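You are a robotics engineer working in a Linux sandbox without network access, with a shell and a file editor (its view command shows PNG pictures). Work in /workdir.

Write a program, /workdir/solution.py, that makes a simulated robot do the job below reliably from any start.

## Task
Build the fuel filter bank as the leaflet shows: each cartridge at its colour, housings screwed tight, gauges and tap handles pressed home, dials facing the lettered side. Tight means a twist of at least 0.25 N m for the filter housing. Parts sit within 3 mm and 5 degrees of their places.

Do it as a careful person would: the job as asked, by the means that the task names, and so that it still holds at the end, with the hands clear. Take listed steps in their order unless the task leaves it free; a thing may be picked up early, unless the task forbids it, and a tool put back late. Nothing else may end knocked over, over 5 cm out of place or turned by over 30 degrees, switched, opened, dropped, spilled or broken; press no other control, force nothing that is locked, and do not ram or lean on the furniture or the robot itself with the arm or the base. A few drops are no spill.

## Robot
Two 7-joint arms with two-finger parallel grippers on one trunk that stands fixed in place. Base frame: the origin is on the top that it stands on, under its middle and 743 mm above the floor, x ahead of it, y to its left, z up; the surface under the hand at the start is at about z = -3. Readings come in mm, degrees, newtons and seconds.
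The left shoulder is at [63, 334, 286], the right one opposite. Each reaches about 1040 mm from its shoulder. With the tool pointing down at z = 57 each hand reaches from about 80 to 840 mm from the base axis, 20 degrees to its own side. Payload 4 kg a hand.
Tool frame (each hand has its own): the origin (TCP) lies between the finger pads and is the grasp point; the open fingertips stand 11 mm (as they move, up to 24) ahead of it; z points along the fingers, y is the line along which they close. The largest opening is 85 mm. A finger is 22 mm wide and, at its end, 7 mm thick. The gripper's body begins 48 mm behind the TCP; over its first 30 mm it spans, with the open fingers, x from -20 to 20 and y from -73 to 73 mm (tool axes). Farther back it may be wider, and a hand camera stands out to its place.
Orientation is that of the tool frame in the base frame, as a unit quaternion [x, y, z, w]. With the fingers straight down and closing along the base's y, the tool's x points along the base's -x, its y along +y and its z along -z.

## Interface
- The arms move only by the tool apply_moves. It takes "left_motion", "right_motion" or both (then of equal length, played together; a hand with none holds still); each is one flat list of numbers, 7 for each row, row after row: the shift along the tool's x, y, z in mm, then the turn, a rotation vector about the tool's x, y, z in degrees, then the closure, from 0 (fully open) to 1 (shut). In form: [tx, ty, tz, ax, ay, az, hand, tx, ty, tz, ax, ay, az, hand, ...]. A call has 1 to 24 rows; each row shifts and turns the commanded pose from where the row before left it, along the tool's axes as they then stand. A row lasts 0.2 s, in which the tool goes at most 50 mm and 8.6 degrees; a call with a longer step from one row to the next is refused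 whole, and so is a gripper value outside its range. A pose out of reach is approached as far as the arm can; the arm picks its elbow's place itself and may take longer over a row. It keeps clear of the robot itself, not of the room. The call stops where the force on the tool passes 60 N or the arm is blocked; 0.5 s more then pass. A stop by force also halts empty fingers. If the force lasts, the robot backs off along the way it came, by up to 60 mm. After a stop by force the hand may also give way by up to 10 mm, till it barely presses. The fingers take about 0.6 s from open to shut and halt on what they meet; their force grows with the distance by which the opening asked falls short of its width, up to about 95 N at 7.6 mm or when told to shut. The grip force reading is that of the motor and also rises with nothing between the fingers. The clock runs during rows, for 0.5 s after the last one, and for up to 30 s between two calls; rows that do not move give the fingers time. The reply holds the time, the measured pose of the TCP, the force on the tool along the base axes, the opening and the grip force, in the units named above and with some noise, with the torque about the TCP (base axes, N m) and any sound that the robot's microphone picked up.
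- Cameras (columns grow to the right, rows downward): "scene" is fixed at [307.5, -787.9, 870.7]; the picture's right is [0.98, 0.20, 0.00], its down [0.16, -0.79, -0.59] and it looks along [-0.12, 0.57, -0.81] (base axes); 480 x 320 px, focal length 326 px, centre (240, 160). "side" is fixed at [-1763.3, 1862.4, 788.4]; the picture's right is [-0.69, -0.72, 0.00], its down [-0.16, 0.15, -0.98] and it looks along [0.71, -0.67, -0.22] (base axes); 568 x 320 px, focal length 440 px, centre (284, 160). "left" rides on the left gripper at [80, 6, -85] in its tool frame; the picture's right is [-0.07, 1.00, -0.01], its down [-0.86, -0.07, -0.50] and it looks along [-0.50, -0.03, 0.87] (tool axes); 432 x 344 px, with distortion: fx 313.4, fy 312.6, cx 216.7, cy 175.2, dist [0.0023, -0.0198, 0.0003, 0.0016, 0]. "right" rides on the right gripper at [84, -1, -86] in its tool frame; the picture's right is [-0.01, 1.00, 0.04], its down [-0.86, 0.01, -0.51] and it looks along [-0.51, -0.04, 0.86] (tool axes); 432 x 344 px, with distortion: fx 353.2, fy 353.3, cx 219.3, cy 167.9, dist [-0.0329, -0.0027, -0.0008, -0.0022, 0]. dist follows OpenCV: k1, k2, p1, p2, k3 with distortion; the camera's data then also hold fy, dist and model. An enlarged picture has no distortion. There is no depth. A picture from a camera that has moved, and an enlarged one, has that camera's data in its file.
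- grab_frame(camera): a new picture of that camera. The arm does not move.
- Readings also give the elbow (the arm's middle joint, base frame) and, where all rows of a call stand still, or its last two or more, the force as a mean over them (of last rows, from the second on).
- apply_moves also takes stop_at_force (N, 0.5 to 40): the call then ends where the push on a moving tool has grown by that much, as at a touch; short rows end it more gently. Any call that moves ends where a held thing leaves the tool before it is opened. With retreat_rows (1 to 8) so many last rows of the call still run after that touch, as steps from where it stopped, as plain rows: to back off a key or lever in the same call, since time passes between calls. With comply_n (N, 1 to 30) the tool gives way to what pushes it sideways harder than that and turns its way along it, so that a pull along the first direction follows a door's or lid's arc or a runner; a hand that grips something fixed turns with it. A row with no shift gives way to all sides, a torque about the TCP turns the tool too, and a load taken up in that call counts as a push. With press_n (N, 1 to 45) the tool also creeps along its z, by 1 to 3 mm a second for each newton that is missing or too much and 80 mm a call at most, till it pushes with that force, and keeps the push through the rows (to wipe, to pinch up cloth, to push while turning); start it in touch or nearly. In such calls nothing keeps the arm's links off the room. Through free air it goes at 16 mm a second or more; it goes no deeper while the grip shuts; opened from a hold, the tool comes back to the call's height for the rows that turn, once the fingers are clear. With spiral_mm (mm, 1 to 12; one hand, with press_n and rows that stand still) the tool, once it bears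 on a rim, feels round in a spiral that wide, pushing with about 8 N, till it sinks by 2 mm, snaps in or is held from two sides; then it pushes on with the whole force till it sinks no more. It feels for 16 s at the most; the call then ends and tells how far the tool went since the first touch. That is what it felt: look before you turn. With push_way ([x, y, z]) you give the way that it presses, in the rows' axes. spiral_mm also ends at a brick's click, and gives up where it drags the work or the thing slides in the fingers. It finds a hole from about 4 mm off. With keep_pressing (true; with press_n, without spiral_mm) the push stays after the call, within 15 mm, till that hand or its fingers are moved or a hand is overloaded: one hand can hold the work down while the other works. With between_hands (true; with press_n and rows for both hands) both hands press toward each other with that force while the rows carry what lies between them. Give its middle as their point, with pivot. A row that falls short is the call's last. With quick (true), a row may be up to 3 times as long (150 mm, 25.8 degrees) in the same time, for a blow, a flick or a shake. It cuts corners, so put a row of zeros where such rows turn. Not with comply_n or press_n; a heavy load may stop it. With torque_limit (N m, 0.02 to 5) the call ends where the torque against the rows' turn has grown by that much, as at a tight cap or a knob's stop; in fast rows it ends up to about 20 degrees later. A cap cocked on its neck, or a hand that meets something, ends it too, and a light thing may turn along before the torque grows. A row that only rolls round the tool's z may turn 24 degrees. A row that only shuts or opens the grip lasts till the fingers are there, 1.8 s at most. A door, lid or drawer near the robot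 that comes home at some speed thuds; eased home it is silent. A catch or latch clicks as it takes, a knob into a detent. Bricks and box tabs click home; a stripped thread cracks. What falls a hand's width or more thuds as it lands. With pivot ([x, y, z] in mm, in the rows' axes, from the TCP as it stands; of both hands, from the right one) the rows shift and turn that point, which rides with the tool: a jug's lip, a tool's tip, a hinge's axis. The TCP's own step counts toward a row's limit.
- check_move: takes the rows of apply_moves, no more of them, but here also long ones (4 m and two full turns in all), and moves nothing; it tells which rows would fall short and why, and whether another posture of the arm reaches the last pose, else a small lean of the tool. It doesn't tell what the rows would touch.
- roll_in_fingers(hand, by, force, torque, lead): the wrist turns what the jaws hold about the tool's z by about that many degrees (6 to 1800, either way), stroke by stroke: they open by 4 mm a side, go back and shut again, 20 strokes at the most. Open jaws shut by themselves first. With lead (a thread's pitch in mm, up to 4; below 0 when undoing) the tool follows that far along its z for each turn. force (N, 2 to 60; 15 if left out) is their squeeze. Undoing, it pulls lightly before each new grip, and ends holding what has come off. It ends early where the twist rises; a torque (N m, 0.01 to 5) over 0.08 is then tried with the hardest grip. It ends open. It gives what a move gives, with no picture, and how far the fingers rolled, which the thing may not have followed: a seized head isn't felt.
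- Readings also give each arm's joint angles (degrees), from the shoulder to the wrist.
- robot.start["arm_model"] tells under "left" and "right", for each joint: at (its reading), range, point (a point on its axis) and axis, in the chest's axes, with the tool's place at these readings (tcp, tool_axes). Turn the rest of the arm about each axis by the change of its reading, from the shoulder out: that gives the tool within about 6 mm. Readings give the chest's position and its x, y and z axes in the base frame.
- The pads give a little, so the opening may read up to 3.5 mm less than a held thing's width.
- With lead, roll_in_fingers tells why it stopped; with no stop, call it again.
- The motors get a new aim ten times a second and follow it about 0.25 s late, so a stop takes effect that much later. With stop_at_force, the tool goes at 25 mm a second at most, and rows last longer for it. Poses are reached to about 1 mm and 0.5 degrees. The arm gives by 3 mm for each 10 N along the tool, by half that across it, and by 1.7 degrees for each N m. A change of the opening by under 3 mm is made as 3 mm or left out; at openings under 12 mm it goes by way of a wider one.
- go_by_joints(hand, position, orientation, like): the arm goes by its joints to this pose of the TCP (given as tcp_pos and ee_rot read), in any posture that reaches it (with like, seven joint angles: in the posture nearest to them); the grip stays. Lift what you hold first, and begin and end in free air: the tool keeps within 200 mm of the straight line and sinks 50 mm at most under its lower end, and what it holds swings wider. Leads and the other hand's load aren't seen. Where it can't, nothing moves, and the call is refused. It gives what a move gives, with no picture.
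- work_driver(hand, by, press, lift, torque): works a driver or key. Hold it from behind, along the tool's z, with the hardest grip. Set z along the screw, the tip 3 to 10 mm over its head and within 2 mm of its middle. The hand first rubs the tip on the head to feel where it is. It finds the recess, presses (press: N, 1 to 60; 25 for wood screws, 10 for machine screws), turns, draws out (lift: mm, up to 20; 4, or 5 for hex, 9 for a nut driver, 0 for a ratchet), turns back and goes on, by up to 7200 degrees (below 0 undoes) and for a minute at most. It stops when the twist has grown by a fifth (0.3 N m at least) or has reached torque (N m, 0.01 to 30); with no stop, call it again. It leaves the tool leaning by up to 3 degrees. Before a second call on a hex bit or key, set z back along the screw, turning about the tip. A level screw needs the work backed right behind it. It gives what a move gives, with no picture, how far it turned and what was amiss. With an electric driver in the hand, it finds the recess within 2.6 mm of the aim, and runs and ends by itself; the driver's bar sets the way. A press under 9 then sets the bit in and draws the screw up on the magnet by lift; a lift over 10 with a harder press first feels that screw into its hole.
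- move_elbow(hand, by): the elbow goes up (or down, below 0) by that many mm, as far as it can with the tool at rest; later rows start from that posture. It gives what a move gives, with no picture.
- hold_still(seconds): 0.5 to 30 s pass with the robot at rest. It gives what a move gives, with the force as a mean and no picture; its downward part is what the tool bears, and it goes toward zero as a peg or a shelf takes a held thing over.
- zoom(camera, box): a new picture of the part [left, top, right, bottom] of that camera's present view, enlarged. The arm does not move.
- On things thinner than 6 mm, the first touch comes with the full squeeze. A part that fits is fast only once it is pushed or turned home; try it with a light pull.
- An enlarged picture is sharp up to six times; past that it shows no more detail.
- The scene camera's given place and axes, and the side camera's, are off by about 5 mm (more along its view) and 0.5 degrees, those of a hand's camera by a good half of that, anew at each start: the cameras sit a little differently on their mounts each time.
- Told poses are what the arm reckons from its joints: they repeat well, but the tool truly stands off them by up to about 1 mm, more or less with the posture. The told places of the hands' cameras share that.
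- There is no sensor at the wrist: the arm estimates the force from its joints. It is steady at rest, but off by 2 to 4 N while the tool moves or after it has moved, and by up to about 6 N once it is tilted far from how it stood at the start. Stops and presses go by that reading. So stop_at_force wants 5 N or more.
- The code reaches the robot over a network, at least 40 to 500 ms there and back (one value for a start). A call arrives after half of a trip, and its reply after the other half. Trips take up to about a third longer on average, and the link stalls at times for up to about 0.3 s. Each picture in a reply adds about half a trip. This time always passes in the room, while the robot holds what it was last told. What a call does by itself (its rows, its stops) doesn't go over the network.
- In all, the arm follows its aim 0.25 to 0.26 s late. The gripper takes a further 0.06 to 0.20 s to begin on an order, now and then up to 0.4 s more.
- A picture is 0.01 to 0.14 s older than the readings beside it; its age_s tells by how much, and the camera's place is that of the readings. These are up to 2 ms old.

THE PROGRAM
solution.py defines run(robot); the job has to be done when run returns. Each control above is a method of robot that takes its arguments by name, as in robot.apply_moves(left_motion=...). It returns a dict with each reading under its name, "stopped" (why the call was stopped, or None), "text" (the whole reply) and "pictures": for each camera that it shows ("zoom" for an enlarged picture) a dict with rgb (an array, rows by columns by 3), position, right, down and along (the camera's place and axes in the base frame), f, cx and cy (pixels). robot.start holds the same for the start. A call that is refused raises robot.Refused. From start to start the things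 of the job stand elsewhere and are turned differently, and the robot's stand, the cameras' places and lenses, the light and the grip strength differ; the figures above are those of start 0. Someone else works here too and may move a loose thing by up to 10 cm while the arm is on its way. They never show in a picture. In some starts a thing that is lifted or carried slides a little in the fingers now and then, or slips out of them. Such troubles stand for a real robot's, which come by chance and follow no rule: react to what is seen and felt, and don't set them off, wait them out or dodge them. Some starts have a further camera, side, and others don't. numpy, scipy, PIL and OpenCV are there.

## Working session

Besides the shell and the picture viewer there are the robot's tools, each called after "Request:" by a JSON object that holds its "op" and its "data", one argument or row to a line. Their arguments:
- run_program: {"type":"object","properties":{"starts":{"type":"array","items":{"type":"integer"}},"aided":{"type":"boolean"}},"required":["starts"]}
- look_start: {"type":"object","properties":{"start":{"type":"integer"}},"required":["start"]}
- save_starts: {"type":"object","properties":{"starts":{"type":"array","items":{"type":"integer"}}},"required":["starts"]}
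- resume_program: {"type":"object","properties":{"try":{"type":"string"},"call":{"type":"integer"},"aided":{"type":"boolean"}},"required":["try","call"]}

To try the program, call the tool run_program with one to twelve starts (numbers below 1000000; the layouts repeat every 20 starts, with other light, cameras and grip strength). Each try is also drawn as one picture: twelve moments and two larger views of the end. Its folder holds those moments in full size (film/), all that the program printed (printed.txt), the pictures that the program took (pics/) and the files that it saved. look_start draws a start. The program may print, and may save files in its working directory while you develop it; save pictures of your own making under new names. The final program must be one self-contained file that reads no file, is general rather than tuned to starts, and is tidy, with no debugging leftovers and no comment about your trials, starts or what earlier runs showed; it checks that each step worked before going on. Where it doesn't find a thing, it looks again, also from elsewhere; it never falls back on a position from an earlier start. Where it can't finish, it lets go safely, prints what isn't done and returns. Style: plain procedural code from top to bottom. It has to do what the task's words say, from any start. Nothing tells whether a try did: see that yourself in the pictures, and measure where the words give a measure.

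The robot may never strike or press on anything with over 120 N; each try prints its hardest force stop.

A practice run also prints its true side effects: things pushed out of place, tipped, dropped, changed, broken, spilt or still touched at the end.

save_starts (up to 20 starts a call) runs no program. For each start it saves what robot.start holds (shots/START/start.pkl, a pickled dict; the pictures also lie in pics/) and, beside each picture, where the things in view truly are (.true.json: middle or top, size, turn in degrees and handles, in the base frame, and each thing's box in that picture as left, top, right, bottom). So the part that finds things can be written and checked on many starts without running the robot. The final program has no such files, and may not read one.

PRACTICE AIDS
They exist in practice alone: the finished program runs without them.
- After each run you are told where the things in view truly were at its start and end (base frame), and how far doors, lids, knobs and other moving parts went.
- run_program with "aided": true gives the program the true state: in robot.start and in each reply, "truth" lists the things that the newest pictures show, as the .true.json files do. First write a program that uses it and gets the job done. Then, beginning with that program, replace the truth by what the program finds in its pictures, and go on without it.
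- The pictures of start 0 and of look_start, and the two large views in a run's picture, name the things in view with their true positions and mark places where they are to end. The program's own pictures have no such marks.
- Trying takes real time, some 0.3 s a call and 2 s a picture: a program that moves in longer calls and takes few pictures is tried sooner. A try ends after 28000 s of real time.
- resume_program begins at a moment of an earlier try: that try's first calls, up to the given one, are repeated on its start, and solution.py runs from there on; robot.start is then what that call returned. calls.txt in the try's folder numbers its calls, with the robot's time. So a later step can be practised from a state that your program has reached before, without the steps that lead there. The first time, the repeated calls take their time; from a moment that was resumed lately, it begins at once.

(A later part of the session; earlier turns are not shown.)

```bash
cd /workdir && ls && wc -l src/p*.py && ls runs | tail -12
```

```text
dev
pics
runs
shots
solution.py
src
start0
v
  151 src/p0_geom.py
  136 src/p1_shapes.py
  131 src/p2_fit.py
  398 src/p3_move.py
  131 src/p4a_scan.py
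  250 src/p4b_find.py
  198 src/p4c_survey.py
  211 src/p5_plan.py
  372 src/p6_hand.py
  118 src/p7_job.py
 2096 total
023_start27
023_start29
023_start30
024_start23
024_start27
024_start29
024_start31
024_start33
024_start34
024_start35
024_start36
024_start37
```

```bash
cd /workdir && cat src/p7_job.py
```

```text
# ---------------------------------------------------------------- the job

def list_seats():
    """The seats in the leaflet's order. Mouths are the heights above the seat at which the part's foot enters something."""
    scale, top = W["scale"], BOSS_HEIGHT + 65.5

    def seat(kind, at, height, mouths, colour=None):
        return {"kind": kind, "colour": colour, "part": None, "mouths": [(mouth - height) * scale for mouth in mouths],
                "let_go": mouths[0] * scale - 5 if kind == "ring" else 0.0,
                "pose": W["bank"] @ shift(*at[:2, 3] * scale, height * scale)}

    return ([seat("ring", at, 0, [33]) for at in STATIONS]
            + [seat("tube", at, BOSS_HEIGHT, [33]) for at in STATIONS]
            + [seat("cartridge", at, BOSS_HEIGHT, [top], colour) for at, colour in zip(STATIONS, W["labels"])]
            + [seat("plug", at, top - 11.2, [top]) for at in STATIONS]
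            + [seat("housing", at, 3.6, [top + 4, BOSS_HEIGHT]) for at in STATIONS]
            + [seat("handle", at, TAP_HEIGHT, [22.8], colour) for at, colour in zip(TAPS, ("red", "green"))]
            + [seat("gauge", at, 2.0, [SOCKET_HEIGHT]) for at in SOCKETS])


def free_hands():
    """Puts down what a hand still holds, and notes where a part has slipped out."""
    for hand in HANDS:
        part = W["held"][hand]
        if part:
            pause()
            if is_holding(hand):
                put_down(hand)
                continue
            part["pose"] = held_pose(hand)
            W["held"][hand] = None
            if part["seat"] and off_seat(part["pose"], part["seat"]) < 8:
                leave_on_seat(part)
            else:
                forget(part)


def best_pick(parts, seat):
    for part in parts:
        part["seat"] = seat
    return min(filter(None, map(pick_plan, parts)), key=lambda plan: plan["cost"], default=None)


def rearrange(wanted):
    """Moves a wanted part, or else the nearest part that crowds one, to free bench."""
    def nearness(part):
        return min(norm(middle_of(part) - middle_of(other)) for other in wanted)

    for part in wanted:
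        if not inspect(part):
            return forget(part)
    for part in sorted(loose_parts(), key=nearness):
        plan = nearness(part) < 150 and best_pick([part], None)
        if plan:
            pick_up(plan, wary=False)
            return put_down(plan["hand"])


def fill(seat):
    """Fits a part to a seat, trying anew after a setback. Tells whether it did."""
    for attempt in range(10):
        try:
            free_hands()
            if not seat["part"]:
                if W["lost_at"] or not loose_parts(seat):
                    search()
                if not loose_parts(seat):
                    print(f"No {seat['kind']} is to be found.")
                    return False
                wanted = [part for part in loose_parts(seat) if off_seat(part["pose"], seat) < 25] or loose_parts(seat)
                plan = best_pick(wanted, seat)
                if not plan:
                    rearrange(wanted)
                    continue
                log("PLAN", sort_of(seat), plan["hand"], round(plan["cost"]), np.round(middle_of(plan["part"])), {k: round(v, 1) for k, v in plan["hold"].items() if k != "pose"})
                pick_up(plan, wary=attempt < 2)
                if not plan["hold"]["top"]:
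                    hand_over(plan["hand"])
                insert(plan["hand"] if plan["hold"]["top"] else OTHER[plan["hand"]])
            secure(seat["part"])
            return True
        except Setback as trouble:
            print(f"Setback with a {seat['kind']}: {trouble}.")
    return False


def stand_clear():
    """Frees the hands and draws both arms back from the work."""
    try:
        free_hands()
        for hand in HANDS:
            any(travel(hand, parked) for parked in parkings(hand, (0, 30, -30)))
    except Setback as trouble:
        print(f"The hands could not be drawn back: {trouble}.")


def begin(robot):
    W.update(robot=robot, now=robot.start, bench=-3.0, scale=1.0, shapes=SHAPES, parts=[], lost_at=[], fixtures=[],
             tray=[], held=dict.fromkeys(HANDS), closure=dict.fromkeys(HANDS, 1.0), grey={},
             lens_error=dict.fromkeys(HANDS, np.eye(4)), mounts={hand: [] for hand in HANDS})
    W["aim"] = {hand: tool(hand) for hand in HANDS}


def run(robot):
    begin(robot)
    try:
        survey()
    except Setback as trouble:
        print(f"Nothing is fitted: {trouble}.")
        return
    seats = list_seats()
    while seats and fill(seats[0]):
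        seats.pop(0)
    stand_clear()
    names = [" ".join(filter(None, sort_of(seat)[::-1])) for seat in seats]
    print(f"Not done: {', '.join(names)}." if seats else "The filter bank is built.")
```

```bash
cd /workdir && cat src/p6_hand.py
```

```text
# ---------------------------------------------------------------- picking up, handing over, putting down

# How much narrower than a part the fingers are told to be, which sets the force of the grip.
SQUEEZE = {"ring": 3, "tube": 3, "cartridge": 2.5, "plug": 4, "housing": 4, "handle": 8, "gauge": 8}


def held_pose(hand):
    return tool(hand) @ W["held"][hand]["in_hand"]


def present_hold(part):
    return dict(part["hold"], pose=inv(part["in_hand"]))


def fit_in_hand(hand, own, aside=()):
    """The held part's pose in the tool's frame, by the hand's own view and views from aside, and how well it fits."""
    part, pads = W["held"][hand], (0, 0, tip_reach(opening(hand)) - 6)
    shape, ring = W["shapes"][part["kind"]], part["kind"] == "ring"

    def pose_at(values):
        return nudge(part["in_hand"], values, pads)

    terms = [(shape, own, lambda values: tool_in_camera(hand) @ pose_at(values),
              placed(own["fingers"], tool_in_camera(hand)))]
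    terms += [(shape, view, lambda values, at=inv(eye_of(view)) @ tool(hand): at @ shift(*values[6:]) @ pose_at(values),
               screens_in(view)) for view in aside]
    firm, slid = np.array([(1.5, 0.4, 2, 1, 3, 1, 0.4, 0.4, 0.4), (5, 0.4, 6, 1, 12, 1, 0.4, 0.4, 0.4)])
    firm[3] = slid[3] = 8 if ring else 1
    trials = [(firm, FINE, STILL, 0), (firm, WIDE, STILL, 0.03)]
    trials += [(slid, WIDE, (0, 0, 0, 2 * ahead, tilt, 0) if ring else (off, 0, ahead, 0, tilt, 0), 0.15)
               for tilt, ahead, off in itertools.product((0, 12, -12, 25, -25), (0, 5, 11, -5), (0, 6, -6))]
    best, pose = -1, None
    for spread, reaches, guess, handicap in trials:
        if best < 0.85 - handicap:
            values, shares = fit(terms, spread, reaches, (*guess, 0, 0, 0))
            if np.mean(shares) - handicap > best:
                best, pose = np.mean(shares) - handicap, pose_at(values)
                kept = values, shares
    note("in hand", terms, *kept)
    return pose, best


def measure_in_hand(hand, also=np.zeros((0, 3)), doubtful=False):
    """Measures how the held part sits in the fingers; in doubt the other hand looks too.

    Returns the hand's own view, which also shows the further points.
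    """
    part = W["held"][hand]
    pause()
    require(is_holding(hand), f"the {part['kind']} slipped out")
    corners = corners_of(shape_of(part, held_pose(hand)))
    view = look(hand, np.vstack([corners, also]), 16)
    pose, share = fit_in_hand(hand, view)
    if doubtful or share < 0.5 or norm((pose - part["in_hand"])[:3, 3]) > (6 if part["kind"] == "ring" else 3):
        across = heading(tool(hand)[:3, 1])
        aside = view_of(corners.mean(0), 280, points=corners, margin=20, leans=(60, 72, 48),
                        bearings=[across + more for more in (0, 180, 35, -35, 145, -145)])
        make_room(hand, [joints(hand)], 200)
        require(is_holding(hand), f"the {part['kind']} slipped out")
        pose, share = fit_in_hand(hand, view, aside)
    require(share > 0.42, f"the {part['kind']} is not clearly seen in the fingers")
    part["in_hand"] = pose
    return view


def take(hand, part, hold):
    """Closes in on a part from where the hand waits and grips it. Backs off again if that fails."""
    waiting, goal = W["aim"][hand], part["pose"] @ hold["pose"]
    if not (feel_to(hand, goal @ shift(z=-30)) or feel_to(hand, goal)):
        settle(hand, goal)
    if apart(tool(hand), goal) < 2.5:
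        if part["kind"] == "ring":
            feel_to(hand, W["aim"][hand] @ shift(z=3.5), 1)
            glide(hand, sunk(hand, 0.4))
            log("ring depth", np.round(tool(hand)[:3, 3] - goal[:3, 3], 1))
        set_opening(hand, hold["width"] - SQUEEZE[part["kind"]])
        if is_holding(hand) and opening(hand) < hold["width"] + 3.5:
            part.update(hold=hold, in_hand=inv(tool(hand)) @ part["pose"])
            part["in_hand"][1, 3] = inv(hold["pose"])[1, 3]
            W["held"] = {hand: part, OTHER[hand]: None}
            return
        set_opening(hand, hold["open"])
    glide_freely(hand, waiting, 15)
    raise Setback(f"the {hand} hand missed the {part['kind']}")


def let_go(hand, hold):
    """Opens the fingers and draws the hand back. They open further once they are out of a ring, which may cling."""
    part, W["held"][hand] = W["held"][hand], None
    set_opening(hand, min(hold["open"], hold["width"] + 12))
    start = tool(hand)
    if part and part["kind"] == "ring":
        glide_freely(hand, start @ shift(z=-7), 4)
        set_opening(hand, 30)
    glide_freely(hand, start @ shift(z=-APPROACH), 15)


def wait_at(hand, angles, hold, then=()):
    """Takes an empty hand to where it waits before a hold, and opens it for that hold."""
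    set_opening(hand, min(opening(hand), hold["open"] - 8))
    require(travel(hand, angles, then), f"the {hand} arm has no clear way")
    set_opening(hand, hold["open"])
    pause()


def pick_up(plan, wary):
    """Picks a part up, after checking that it still lies there; if wary, that its neighbours do too."""
    part, hand, hold = plan["part"], plan["hand"], plan["hold"]
    part["pose"] = plan["pose"]
    part["tried"].append(part["pose"] @ hold["pose"])
    wait_at(hand, plan["angles"], hold, part["tried"][-1:])
    views = [prepare(look(hand), W["leaflet"]), look(hand, corners_of(shape_of(part)))]
    gone = [part] if confirm(part, views) <= 0.5 else vanished(views[:wary], but=part)
    for lost in gone:
        forget(lost)
    require(not gone, "a part is no longer where it was")
    require(hand_clearance(part["pose"] @ hold["pose"], hold, beside(part)) > -0.5, "a part lies otherwise than it seemed")
    take(hand, part, hold)
    glide_freely(hand, shift(z=LIFT) @ W["aim"][hand], 15)
    measure_in_hand(hand)


def hand_over(giver):
    """Lets the other hand take the held part by its top."""
    part, taker = W["held"][giver], OTHER[giver]
    for _ in range(3):
        hold = present_hold(part)
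        plan = handover_plan(giver, part, hold)
        require(plan and travel(giver, plan["angles"][giver]), "the hands cannot meet")
        measure_in_hand(giver)
        if apart(hold["pose"], inv(part["in_hand"])) < 3:
            break
    wait_at(taker, plan["angles"][taker], plan["hold"])
    require(is_holding(giver), f"the {part['kind']} slipped out")
    part["pose"] = held_pose(giver)
    pose, share = refine(part, [look(taker, corners_of(shape_of(part)))], (1, 1, 1, 1, 1, 1), WIDE)
    log("handover", round(share, 2), np.round(pose[:3, 3] - part["pose"][:3, 3], 1))
    if share > 0.5:
        part["pose"] = pose
    take(taker, part, plan["hold"])
    let_go(giver, hold)
    measure_in_hand(taker)


def free_places(hand):
    """Joint angles from which the held part can be lowered onto free bench; between the hands comes first."""
    part, solids = W["held"][hand], obstacles()
    rests = [poses[0] for poses, _ in resting_poses(part["kind"], rare=True)]
    rest = min(rests, key=lambda pose: slant(pose @ inv(part["in_hand"])))
    spots = grid(range(150, 520, 25), W["bank"][1, 3] + np.arange(-500, 501, 25), W["bench"])
    spots = [spot for spot in spots if clearance(spot[None], solids, 75) >= 75]
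    for spot in sorted(spots, key=lambda spot: norm(spot[:2] - (380, W["bank"][1, 3] / 3)))[:40]:
        for spin in (0, 45, -45, 90, -90, 135, -135, 180):
            pose = turn(z=spin) @ rest
            corners = corners_of(shape_of(part, pose))
            goal = shift(*spot - (*corners[:, :2].mean(0), corners[:, 2].min())) @ pose @ inv(part["in_hand"])
            if slant(goal) < 55 and hand_clearance(goal, part["hold"], solids) > 5:
                angles = posture_for(hand, [shift(z=APPROACH) @ goal, goal])
                if angles is not None:
                    yield angles


def put_down(hand):
    """Lowers the held part till it touches, on free bench if there is a way to some, and lets it go."""
    part = W["held"][hand]
    for angles in itertools.islice(free_places(hand), 4):
        if travel(hand, angles):
            break
    height = corners_of(shape_of(part, held_pose(hand)))[:, 2].min() - W["bench"]
    feel_to(hand, shift(z=-height - 2) @ W["aim"][hand])
    part.update(pose=held_pose(hand), tried=[])
    let_go(hand, part["hold"])


# ---------------------------------------------------------------- fitting a part

# The push, in N, that a part gets while it is still held, and how high above its seat it may then be.
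FIRST_PUSH = {"plug": 45, "handle": 32, "gauge": 32}
ENTERED = {"ring": 3, "tube": 10, "cartridge": 20, "plug": 5, "housing": 8.6, "handle": 5, "gauge": 5}
PUSH_OPENING = {"ring": 42, "cartridge": 19}
TIGHT, PITCH = 0.5, 2.0


def bring_over_seat(hand):
    """Carries the held part to above its seat. Returns the tool's pose at which the part would sit in the seat."""
    part = W["held"][hand]
    for _ in range(3):
        hold = present_hold(part)
        plan = seat_plan(hand, part, hold)
        require(plan and travel(hand, plan["angles"], [plan["goal"] @ hold["pose"]]), "there is no way to the seat")
        view = measure_in_hand(hand, corners_of(shape_of(part, plan["goal"])))
        if apart(hold["pose"], inv(part["in_hand"])) < 3:
            break
    fitted = [other for other in W["parts"] if other["done"]]
    tubes = [p for p in fitted if p["kind"] == "tube" and off_seat(p["pose"], part["seat"]) < 5]
    marks = placed(scaled(BANK_EDGES, W["scale"]), W["bank"]) + [solid for p in fitted for solid in shape_of(p)]
    offset = np.zeros(3)
    for shape, screens, spread in [(marks, [], 0.7)] + [(shape_of(tube), beside(tube), 0.25) for tube in tubes]:
        term = (shape, view, lambda values: inv(eye_of(view)) @ shift(*offset + values),
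                screens_in(view, placed(screens, shift(z=-1)) + shape_of(part, held_pose(hand))))
        values, (share,) = fit([term], (spread, spread, spread / 3), FINE)
        note("seat", [term], values, [share])
        offset = offset + values * (share > 0.4)
    return shift(*offset) @ plan["goal"] @ inv(part["in_hand"])


def lower(hand, goal, seat):
    """Moves down toward the goal, carefully through each mouth of the seat, till something stops the hand."""
    for mouth in seat["mouths"]:
        if feel_to(hand, shift(z=mouth + 3) @ goal):
            return
        settle(hand, shift(z=mouth + 3) @ goal)
        if feel_to(hand, shift(z=max(-9, seat["let_go"] - mouth - 3)) @ W["aim"][hand], 1.2):
            return
    if not seat["let_go"]:
        feel_to(hand, shift(z=-1) @ goal, 3)


def insert(hand):
    """Sets the held part into its seat and lets it go."""
    part = W["held"][hand]
    kind, seat = part["kind"], part["seat"]
    for _ in range(3):
        goal = bring_over_seat(hand)

        def height():
            return tool(hand)[2, 3] - goal[2, 3] - seat["let_go"]

        lower(hand, goal, seat)
        log("lowered", kind, np.round(tool(hand)[:3, 3] - goal[:3, 3], 1))
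        pause()
        if is_holding(hand) and kind != "ring" and height() < seat["mouths"][-1] + 2:
            if height() > seat["mouths"][-1] - (2.5 if kind in ("plug", "housing") else 5) * W["scale"]:
                press(hand, 12, spiral_mm=3)
            if kind in FIRST_PUSH or height() > ENTERED[kind] * W["scale"]:
                press(hand, FIRST_PUSH.get(kind, 6))
            log("pushed", kind, np.round(tool(hand)[:3, 3] - goal[:3, 3], 1))
        if height() < ENTERED[kind] * W["scale"] or not is_holding(hand):
            leave_on_seat(part)
            return let_go(hand, part["hold"])
        glide_freely(hand, shift(z=seat["mouths"][0] + WAITING) @ goal, 15)
        measure_in_hand(hand, doubtful=True)
    raise Setback(f"the {kind} does not go into its seat")


def off_seat(pose, seat):
    return norm((pose - seat["pose"])[:2, 3])


def leave_on_seat(part):
    part.update(pose=part["seat"]["pose"], done=True)
    part["seat"]["part"] = part


def find_on_seat(part, view):
    """The pose in which a view shows the part on its seat, or a little above it; or None."""
    starts, tilt = [shift(z=up) for up in (0, 6)], 1
    if part["kind"] == "ring":
        starts, tilt = starts + [shift(z=7) @ turn(x, y) for x in (-8, 8) for y in (-8, 8)] + [shift(z=11)], 5
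    results = [refine(part, [view], (0.7, 0.7, 3, tilt, tilt, 2), (12,) + FINE, part["pose"] @ start) for start in starts]
    pose, share = max(results, key=lambda result: result[1])
    note_part("on seat", part, view, pose, share)
    log("on seat", part["kind"], np.round(pose[:3, 3] - part["pose"][:3, 3], 1), np.round(turn_of(inv(part["pose"]) @ pose), 1), round(share, 2))
    return pose if share > 0.5 and off_seat(pose, part["seat"]) < 3 else None


def check_seat(part):
    """Where the part is seen on its seat, from where the nearest hand stands or else from two sides; or None."""
    corners = corners_of(shape_of(part))
    hand = min(HANDS, key=lambda hand: norm(tool(hand)[:3, 3] - middle_of(part)))
    pause()
    pose = find_on_seat(part, look(hand, corners, 15))
    for bearings in ((180, 135, 225), (0, 45, 315, 90, 270)):
        if pose is None:
            for view in view_of(middle_of(part), 320, points=corners, leans=(22, 12), bearings=bearings):
                pose = find_on_seat(part, view)
    return pose


def unseat(part):
    """Notes that a part is not on its seat: it is loose if it is seen perched near the mouth, and else lost."""
    seat, views = part["seat"], []
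    seat["part"] = None
    part.update(done=False, tried=[], pose=shift(z=seat["mouths"][0]) @ seat["pose"])
    for bearings in ((90, 135, 45), (270, 225, 315)):
        views += view_of(middle_of(part), 320, points=corners_of(shape_of(part)), margin=25, leans=(25, 15),
                         bearings=bearings)
    results = [refine(part, views, (4, 4, 3, 6, 6, 6), WIDE, shift(x, y, z) @ part["pose"])
               for x, y, z in itertools.product(range(-9, 10, 6), range(-9, 10, 6), (0, -6)) if views]
    pose, share = max(results, key=lambda result: result[1], default=(None, 0))
    log("perched", share)
    if share > 0.6:
        part["pose"] = pose
    else:
        forget(part)


def come_over(part, hold):
    """Brings a hand over a part that is on its seat. Returns the hand, and its pose for the hold on the seated part."""
    plans = [(plan["cost"], hand, plan) for hand in HANDS if (plan := seat_plan(hand, part, hold))]
    require(plans, f"no hand reaches the top of the {part['kind']}")
    _, hand, plan = min(plans, key=lambda item: item[0] + 0.1 * norm(tool(item[1])[:3, 3] - middle_of(part)))
    wait_at(hand, plan["angles"], hold, [plan["goal"] @ hold["pose"]])
    return hand, plan["goal"] @ hold["pose"]


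def push_down(part, newtons, turns=None):
    """Pushes on a part's top with the fingertips. Returns how far above its seat the part is then felt to be."""
    width = PUSH_OPENING.get(part["kind"], 0) * W["scale"]
    hold = {"pose": shift(z=height_of(part["kind"]) + tip_reach(width)) @ turn(y=180), "width": width, "open": width,
            "tilt": 0, "turns": (0, 180) if part["kind"] in SEAT_TURNS else turns}
    hand, goal = come_over(part, hold)
    if not feel_to(hand, shift(z=18 if width else 10) @ goal):
        feel_to(hand, shift(z=-6) @ goal, 2)
    log("touched", part["kind"], np.round(tool(hand)[:3, 3] - goal[:3, 3], 1))
    if newtons > 8 and tool(hand)[2, 3] > goal[2, 3] - 3:
        press(hand, min(newtons, 45))
        if newtons > 45:
            glide(hand, shift(z=0.3 * (45 - newtons)) @ W["aim"][hand], 0.5)
    height = tool(hand)[2, 3] - goal[2, 3]
    log("felt", part["kind"], np.round(tool(hand)[:3, 3] - goal[:3, 3], 1))
    if width:
        glide(hand, tool(hand))
        set_opening(hand, width + 14)
    glide_freely(hand, shift(z=height + APPROACH) @ goal, 15)
    return height


def screw_down(part, undo_first):
    """Turns a housing that sits on its thread. Tells whether the twist rose to the tight torque."""
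    hold = top_holds("housing", 12)[0]
    hand, goal = come_over(part, hold)
    require(not feel_to(hand, shift(z=50) @ goal), "something is in the way above the housing")
    pause()
    pose = find_on_seat(part, look(hand, corners_of(shape_of(part)), 15))
    goal = shift(*((0, 0) if pose is None else (pose - part["pose"])[:2, 3]), 6.5) @ goal
    require(not feel_to(hand, goal), "the fingers do not pass the housing")
    settle(hand, goal)
    if undo_first:
        roll(hand, by=-540, force=40, torque=0.9, lead=-PITCH)
    set_opening(hand, hold["width"] - SQUEEZE["housing"])
    press(hand, 8)
    for _ in range(4):
        stopped = roll(hand, by=1440, force=20, torque=TIGHT, lead=PITCH)
        if stopped:
            break
    let_go(hand, hold)
    return "torque asked for" in (stopped or "")


def secure(part):
    """Checks that a part is on its seat, and presses or screws it home."""
    kind = part["kind"]
    pose = check_seat(part)
    for spin in (0, 90, 45) if kind in ("ring", "tube", "cartridge") else ():
        if pose is None or pose[2, 3] > part["pose"][2, 3] + 2:
            if pose is not None:
                spin = heading(pose[:3, 2] @ part["pose"][:3, :3]) + 90
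            push_down(part, 10, [spin + more for more in (0, 20, -20, 180, 160, 200)] if kind == "ring" else None)
            pose = check_seat(part)
    if pose is None:
        unseat(part)
        raise Setback(f"the {kind} is not on its seat")
    if kind == "housing":
        home = any(screw_down(part, undo_first) and push_down(part, 8) < 2 for undo_first in (False, True))
    elif kind in FIRST_PUSH:
        home = push_down(part, 45) < 1.2 or push_down(part, 54) < 2
    else:
        home = pose[2, 3] < part["pose"][2, 3] + 3
    require(home, f"the {kind} is not home")
```

```bash
cd /workdir && cat src/p5_plan.py
```

```text
# ---------------------------------------------------------------- choosing how to hold a part

# How each kind is held while it is fitted: the height of the grip on the part, the width there, and how far
# the fingertips reach below that height.
TOP_HOLDS = {"ring": (1.8, 7.0, 1.4), "tube": (54.5, 17.0, 11), "cartridge": (55.5, 32.7, 10),
             "plug": (20.3, 14.0, 4.2), "housing": (85.0, 47.5, 11), "handle": (17.0, 15.0, 8),
             "gauge": (44.0, 17.8, 9)}

# Holds that leave the top free for the other hand: height, width, how far the fingertips must pass the part's axis,
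# turns about that axis (None for any), and angles between the hand and that axis.
ACROSS, FROM_BELOW = (90, 105, 75, 120, 60, 135), (180, 165, 150)
SIDE_HOLDS = {
    "ring": [],
    "tube": [(20, 17.0, 1.5, None, ACROSS)],
    "cartridge": [(20, 32.7, 3, None, ACROSS)],
    "plug": [(10, 30.6, 2, None, ACROSS), (5, 11.6, 1, None, FROM_BELOW)],
    "housing": [(42, 47.0, 5, None, ACROSS), (22, 47.0, 5, None, ACROSS), (13, 47.5, 5, None, FROM_BELOW)],
    "handle": [(17, 42.4, -1, (90, 270), ACROSS + FROM_BELOW), (1, 15.0, -2, (90, 270), (90,))],
    "gauge": [(41.7, 38.9, -3, (90, 270), ACROSS), (10.5, 15.8, 1.5, None, (90,))],
}

# A gauge's dial can also be taken across the diameters that are turned by so much.
DIAL_ROLLS = (0, 12, -12, 24, -24, 36, -36)

# The turns about its axis that make no difference to a fitted part.
SEAT_TURNS = {"handle": (0, 180), "gauge": (0,)}
ANY_TURN = tuple(range(0, 360, 15))

APPROACH, LIFT, WAITING = 60.0, 100.0, 35.0


def make_hold(point, width, spin, tilt, depth, slack):
    """A hold: the tool's pose in the part's frame, the width held, and the opening with which the hand comes."""
    width *= W["scale"]
    pose = turn(z=spin) @ shift(*point) @ turn(y=180 + tilt) @ shift(z=depth - tip_reach(width))
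    return {"pose": pose, "width": width, "open": min(width + slack, FULL_OPENING), "tilt": tilt, "spin": spin}


def depth_for(drop, tilt):
    """How far leaning fingers go past a point when their rounded corners end so far below it."""
    return (drop - 4.6 - 6.3 * abs(np.sin(np.radians(tilt)))) / np.cos(np.radians(tilt)) + 4.6


def ring_holds(slack):
    """Pinches of a ring's wall. Both corners of the inner finger must bear, so the hand leans only across the wall."""
    height, width, drop = TOP_HOLDS["ring"]
    holds = []
    on_rails = [(tilt, 0.06 * abs(tilt)) for tilt in (0, 3, 6, 9, 13, 18, -6, -12)]
    on_floor = [(tilt, -0.18 * abs(tilt)) for tilt in (4, 7, -7)]
    for (tilt, deeper), spin, side in itertools.product(on_rails + on_floor, ANY_TURN, (-1, 1)):
        hold = make_hold((0, 0, 0), width, 0, 0, drop * W["scale"] + deeper, slack)
        wall = turn(z=spin) @ shift(0, side * 21 * W["scale"], height * W["scale"]) @ turn(x=-side * tilt)
        holds.append(dict(hold, pose=wall @ hold["pose"], tilt=tilt, spin=spin, top=True))
    return holds


def top_holds(kind, slack):
    """Holds with which a part can be fitted. Leaning fingers take a low part with their lower corners."""
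    if kind == "ring":
        return ring_holds(slack)
    height, width, drop = TOP_HOLDS[kind]
    holds = []
    for tilt, spin in itertools.product((0, 6, -6, 12, -12, 24, -24, 36, -36), (0, 180) if kind in SEAT_TURNS else ANY_TURN):
        point = (-0.24 * tilt if drop < 5 else 0, 0, height * W["scale"])
        holds.append(dict(make_hold(point, width, spin, tilt, depth_for(drop * W["scale"], tilt), slack), top=True))
    return holds


def side_holds(kind, slack, pose):
    """Side holds of a part that lies in this pose: as deep as the floor under it allows, and shallower."""
    lowest = corners_of(placed(W["shapes"][kind], pose))[:, 2].min()
    holds = []
    for rank, (height, width, least, spins, tilts) in enumerate(SIDE_HOLDS[kind]):
        rolls = DIAL_ROLLS if (kind, rank) == ("gauge", 0) else (0,)
        for spin, tilt, side, rolled in itertools.product(spins or ANY_TURN, tilts, (1, -1), rolls):
            hold = make_hold((0, 0, 0), width, spin, side * tilt, 0, slack)
            grip = shift(z=height * W["scale"]) @ turn(y=rolled) @ hold["pose"]
            if slant(pose @ grip) < 50:
                grip = grip @ shift(5 * (pose @ grip)[2, 0])
                tips = min(apply(pose @ grip, hand_skin(round(hold[gap])))[:, 2].min() for gap in ("width", "open"))
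                deepest = min((tips - lowest - 2.2) / -(pose @ grip)[2, 2], 5 if tilt > 140 and kind == "plug" else 13)
                holds += [dict(hold, pose=grip @ shift(z=depth), top=False, rank=rank + abs(rolled) / 30 + step)
                          for step, depth in enumerate(np.arange(deepest, least, -3))]
    return holds


def hand_clearance(pose, hold, solids, limit=9.0):
    """The room round a hand that comes to this pose, shuts on the hold and rises."""
    wide, shut = hand_skin(round(hold["open"])), hand_skin(round(hold["width"]))
    for points in ([apply(pose, shut)] + [apply(pose @ shift(z=-back), wide) for back in (0, 20, 40, APPROACH)]
                   + [apply(shift(z=up) @ pose, shut) for up in (30, 65, LIFT)]):
        limit = clearance(points, solids, limit)
        if limit < 0:
            break
    return limit


def seat_plan(hand, part, hold):
    """The cheapest way for this hand to fit the part with this hold, or None."""
    kind, seat = part["kind"], part["seat"]
    solids = obstacles(but=part)
    points = hand_skin(round(min(hold["open"], hold["width"] + 12)))
    options = []
    for spin in hold.get("turns") or SEAT_TURNS.get(kind, ANY_TURN):
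        pose = shift(z=seat["let_go"]) @ seat["pose"] @ turn(z=spin) @ hold["pose"]
        outward = pose[:3, 3] - WRIST_TO_TCP * pose[:3, 2] - SHOULDERS[hand]
        twist = abs((heading(pose[:3, 0]) - heading(outward) + 180) % 360 - 180)
        along_bank = abs(pose[:3, 0] @ W["bank"][:3, 0]) if kind not in SEAT_TURNS else 0
        options.append((0.1 * twist + 25 * along_bank + 0.2 * max(0, 300 - norm(outward)), spin, pose))
    for cost, spin, pose in sorted(options, key=lambda option: option[0]):
        if clearance(apply(shift(z=4) @ pose, points), solids, 2) < 1.5:
            continue
        angles = posture_for(hand, [shift(z=seat["mouths"][0] + WAITING) @ pose, pose])
        if angles is not None:
            return {"cost": cost + 2.5 * abs(hold["tilt"]), "goal": seat["pose"] @ turn(z=spin), "angles": angles}
    return None


def meeting_places(giver, part, hold, taken):
    """Poses of the part at which the hands could meet, each from its own side; low over free bench comes first."""
    ways = {giver: hold["pose"][:3, 2], OTHER[giver]: taken["pose"][:3, 2]}
    sideways = ways["right"] - ways["left"]
    downward = ways["right"] + ways["left"] - 0.01 * hold["pose"][:3, 0]
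    centred = inv(frame(taken["pose"][:3, 3], sideways, downward))
    solids, places = obstacles(but=part), []
    for x, y in itertools.product((250, 330, 410), (0, -90, 90)):
        crowding = 80 - clearance(np.array([[x, y, W["bench"] + 30]]), solids, 80)
        for z, spin, lean in itertools.product((130, 200, 280), (0, -25, 25), (0, 30)):
            pose = shift(x, y, z) @ turn(z=spin) @ turn(y=-lean) @ frame((0, 0, 0), (0, 1, 0), -UP) @ centred
            places.append((crowding + 0.4 * z + abs(spin) + lean + 0.1 * abs(y) + 0.1 * abs(x - 380), pose))
    return [pose for _, pose in sorted(places, key=lambda place: place[0])]


def handover_plan(giver, part, hold):
    """How the other hand can take the part by its top from this hold and fit it, or None."""
    taker, solids = OTHER[giver], obstacles(but=part)
    giving = placed(hand_shape(hold["width"]), hold["pose"])
    options = []
    for taken in top_holds(part["kind"], 16):
        if abs(taken["tilt"]) <= 12 and taken["spin"] % 30 == hold["spin"] % 30 or part["kind"] in SEAT_TURNS:
            points = apply(taken["pose"], hand_skin(round(taken["open"])))
            gap = clearance(points, giving, 15)
            facing = taken["pose"][:3, 0] @ hold["pose"][:3, 2]
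            if gap > 3:
                options.append((2.5 * abs(taken["tilt"]) - 3 * gap + 10 * abs(facing), taken))
    for cost, taken in sorted(options, key=lambda option: option[0])[:10]:
        fitting = seat_plan(taker, part, taken)
        if not fitting:
            continue
        for place in meeting_places(giver, part, hold, taken)[:60]:
            ways = {giver: [place @ hold["pose"] @ shift(z=-back) for back in (0, APPROACH)],
                    taker: [place @ taken["pose"] @ shift(z=-back) for back in (APPROACH, 0)]}
            points = np.vstack([apply(pose, hand_skin(60)) for poses in ways.values() for pose in poses])
            if clearance(points, solids, 30) < 30 or points[:, 2].min() < W["bench"] + 40:
                continue
            angles = {hand: posture_for(hand, poses) for hand, poses in ways.items()}
            if all(a is not None for a in angles.values()):
                return {"cost": 130 + cost + fitting["cost"], "hold": taken, "angles": angles}
    return None


def equal_poses(part):
    """The part's pose, and that with its ends swapped where they are alike; x lies level where any turn will do."""
    poses = [part["pose"]]
    if part["kind"] in ("ring", "tube", "cartridge"):
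        poses.append(swapped(part))
    if part["kind"] not in SEAT_TURNS:
        poses = [frame(p[:3, 3], p[:3, 2], np.cross(UP, p[:3, 2]) + (1e-4, 0, 0)) for p in poses]
    return poses


def pick_plan(part):
    """The cheapest hand and hold with which the part can be picked up and brought to its seat, or None."""
    kind, solids, options = part["kind"], obstacles(but=part), []
    around, foot = beside(part), corners_of(shape_of(part))[:, 2].min()
    for pose, slack in itertools.product(equal_poses(part), (6,) if kind == "ring" else (16, 7)):
        for hold in top_holds(kind, slack) + side_holds(kind, slack, pose):
            lean = slant(pose @ hold["pose"])
            cost = lean + (16 - slack) + (0 if hold["top"] else 20 * hold["rank"])
            if lean < 50:
                options.append((cost + (2.5 * abs(hold["tilt"]) if hold["top"] else 85), cost, pose, hold))
    best, onward = None, {}
    for least, cost, pose, hold in sorted(options, key=lambda option: option[0]):
        if best and least > best["cost"] - 10:
            break
        at = pose @ hold["pose"]
        gap = hand_clearance(at, hold, around)
        squeeze = 5 * (9 - gap) + 15 * sum(norm(turn_of(inv(at) @ tried)) < 20 for tried in part["tried"])
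        if gap < 1 or best and least + squeeze > best["cost"] - 10:
            continue
        points = apply(at, hand_skin(round(hold["width"])))
        if points[:, 2].min() < min(W["bench"], foot) or clearance(points, solids, 1) < 0:
            continue
        for hand in HANDS:
            angles = posture_for(hand, [at @ shift(z=-APPROACH), at, shift(z=LIFT) @ at])
            if angles is None:
                continue
            total = least + squeeze
            if part["seat"]:
                key = (hand, *inv(hold["pose"])[:3, 1 if kind in SEAT_TURNS else 2:].round(2).flat)
                if key not in onward:
                    onward[key] = (seat_plan if hold["top"] else handover_plan)(hand, part, hold)
                if not onward[key]:
                    continue
                following = onward[key]["angles"] if hold["top"] else onward[key]["angles"][hand]
                total = cost + squeeze + onward[key]["cost"] + 0.08 * np.abs(angles - following).max()
            if not best or total < best["cost"]:
                best = {"cost": total, "part": part, "hand": hand, "hold": hold, "pose": pose, "angles": angles}
    return best
```

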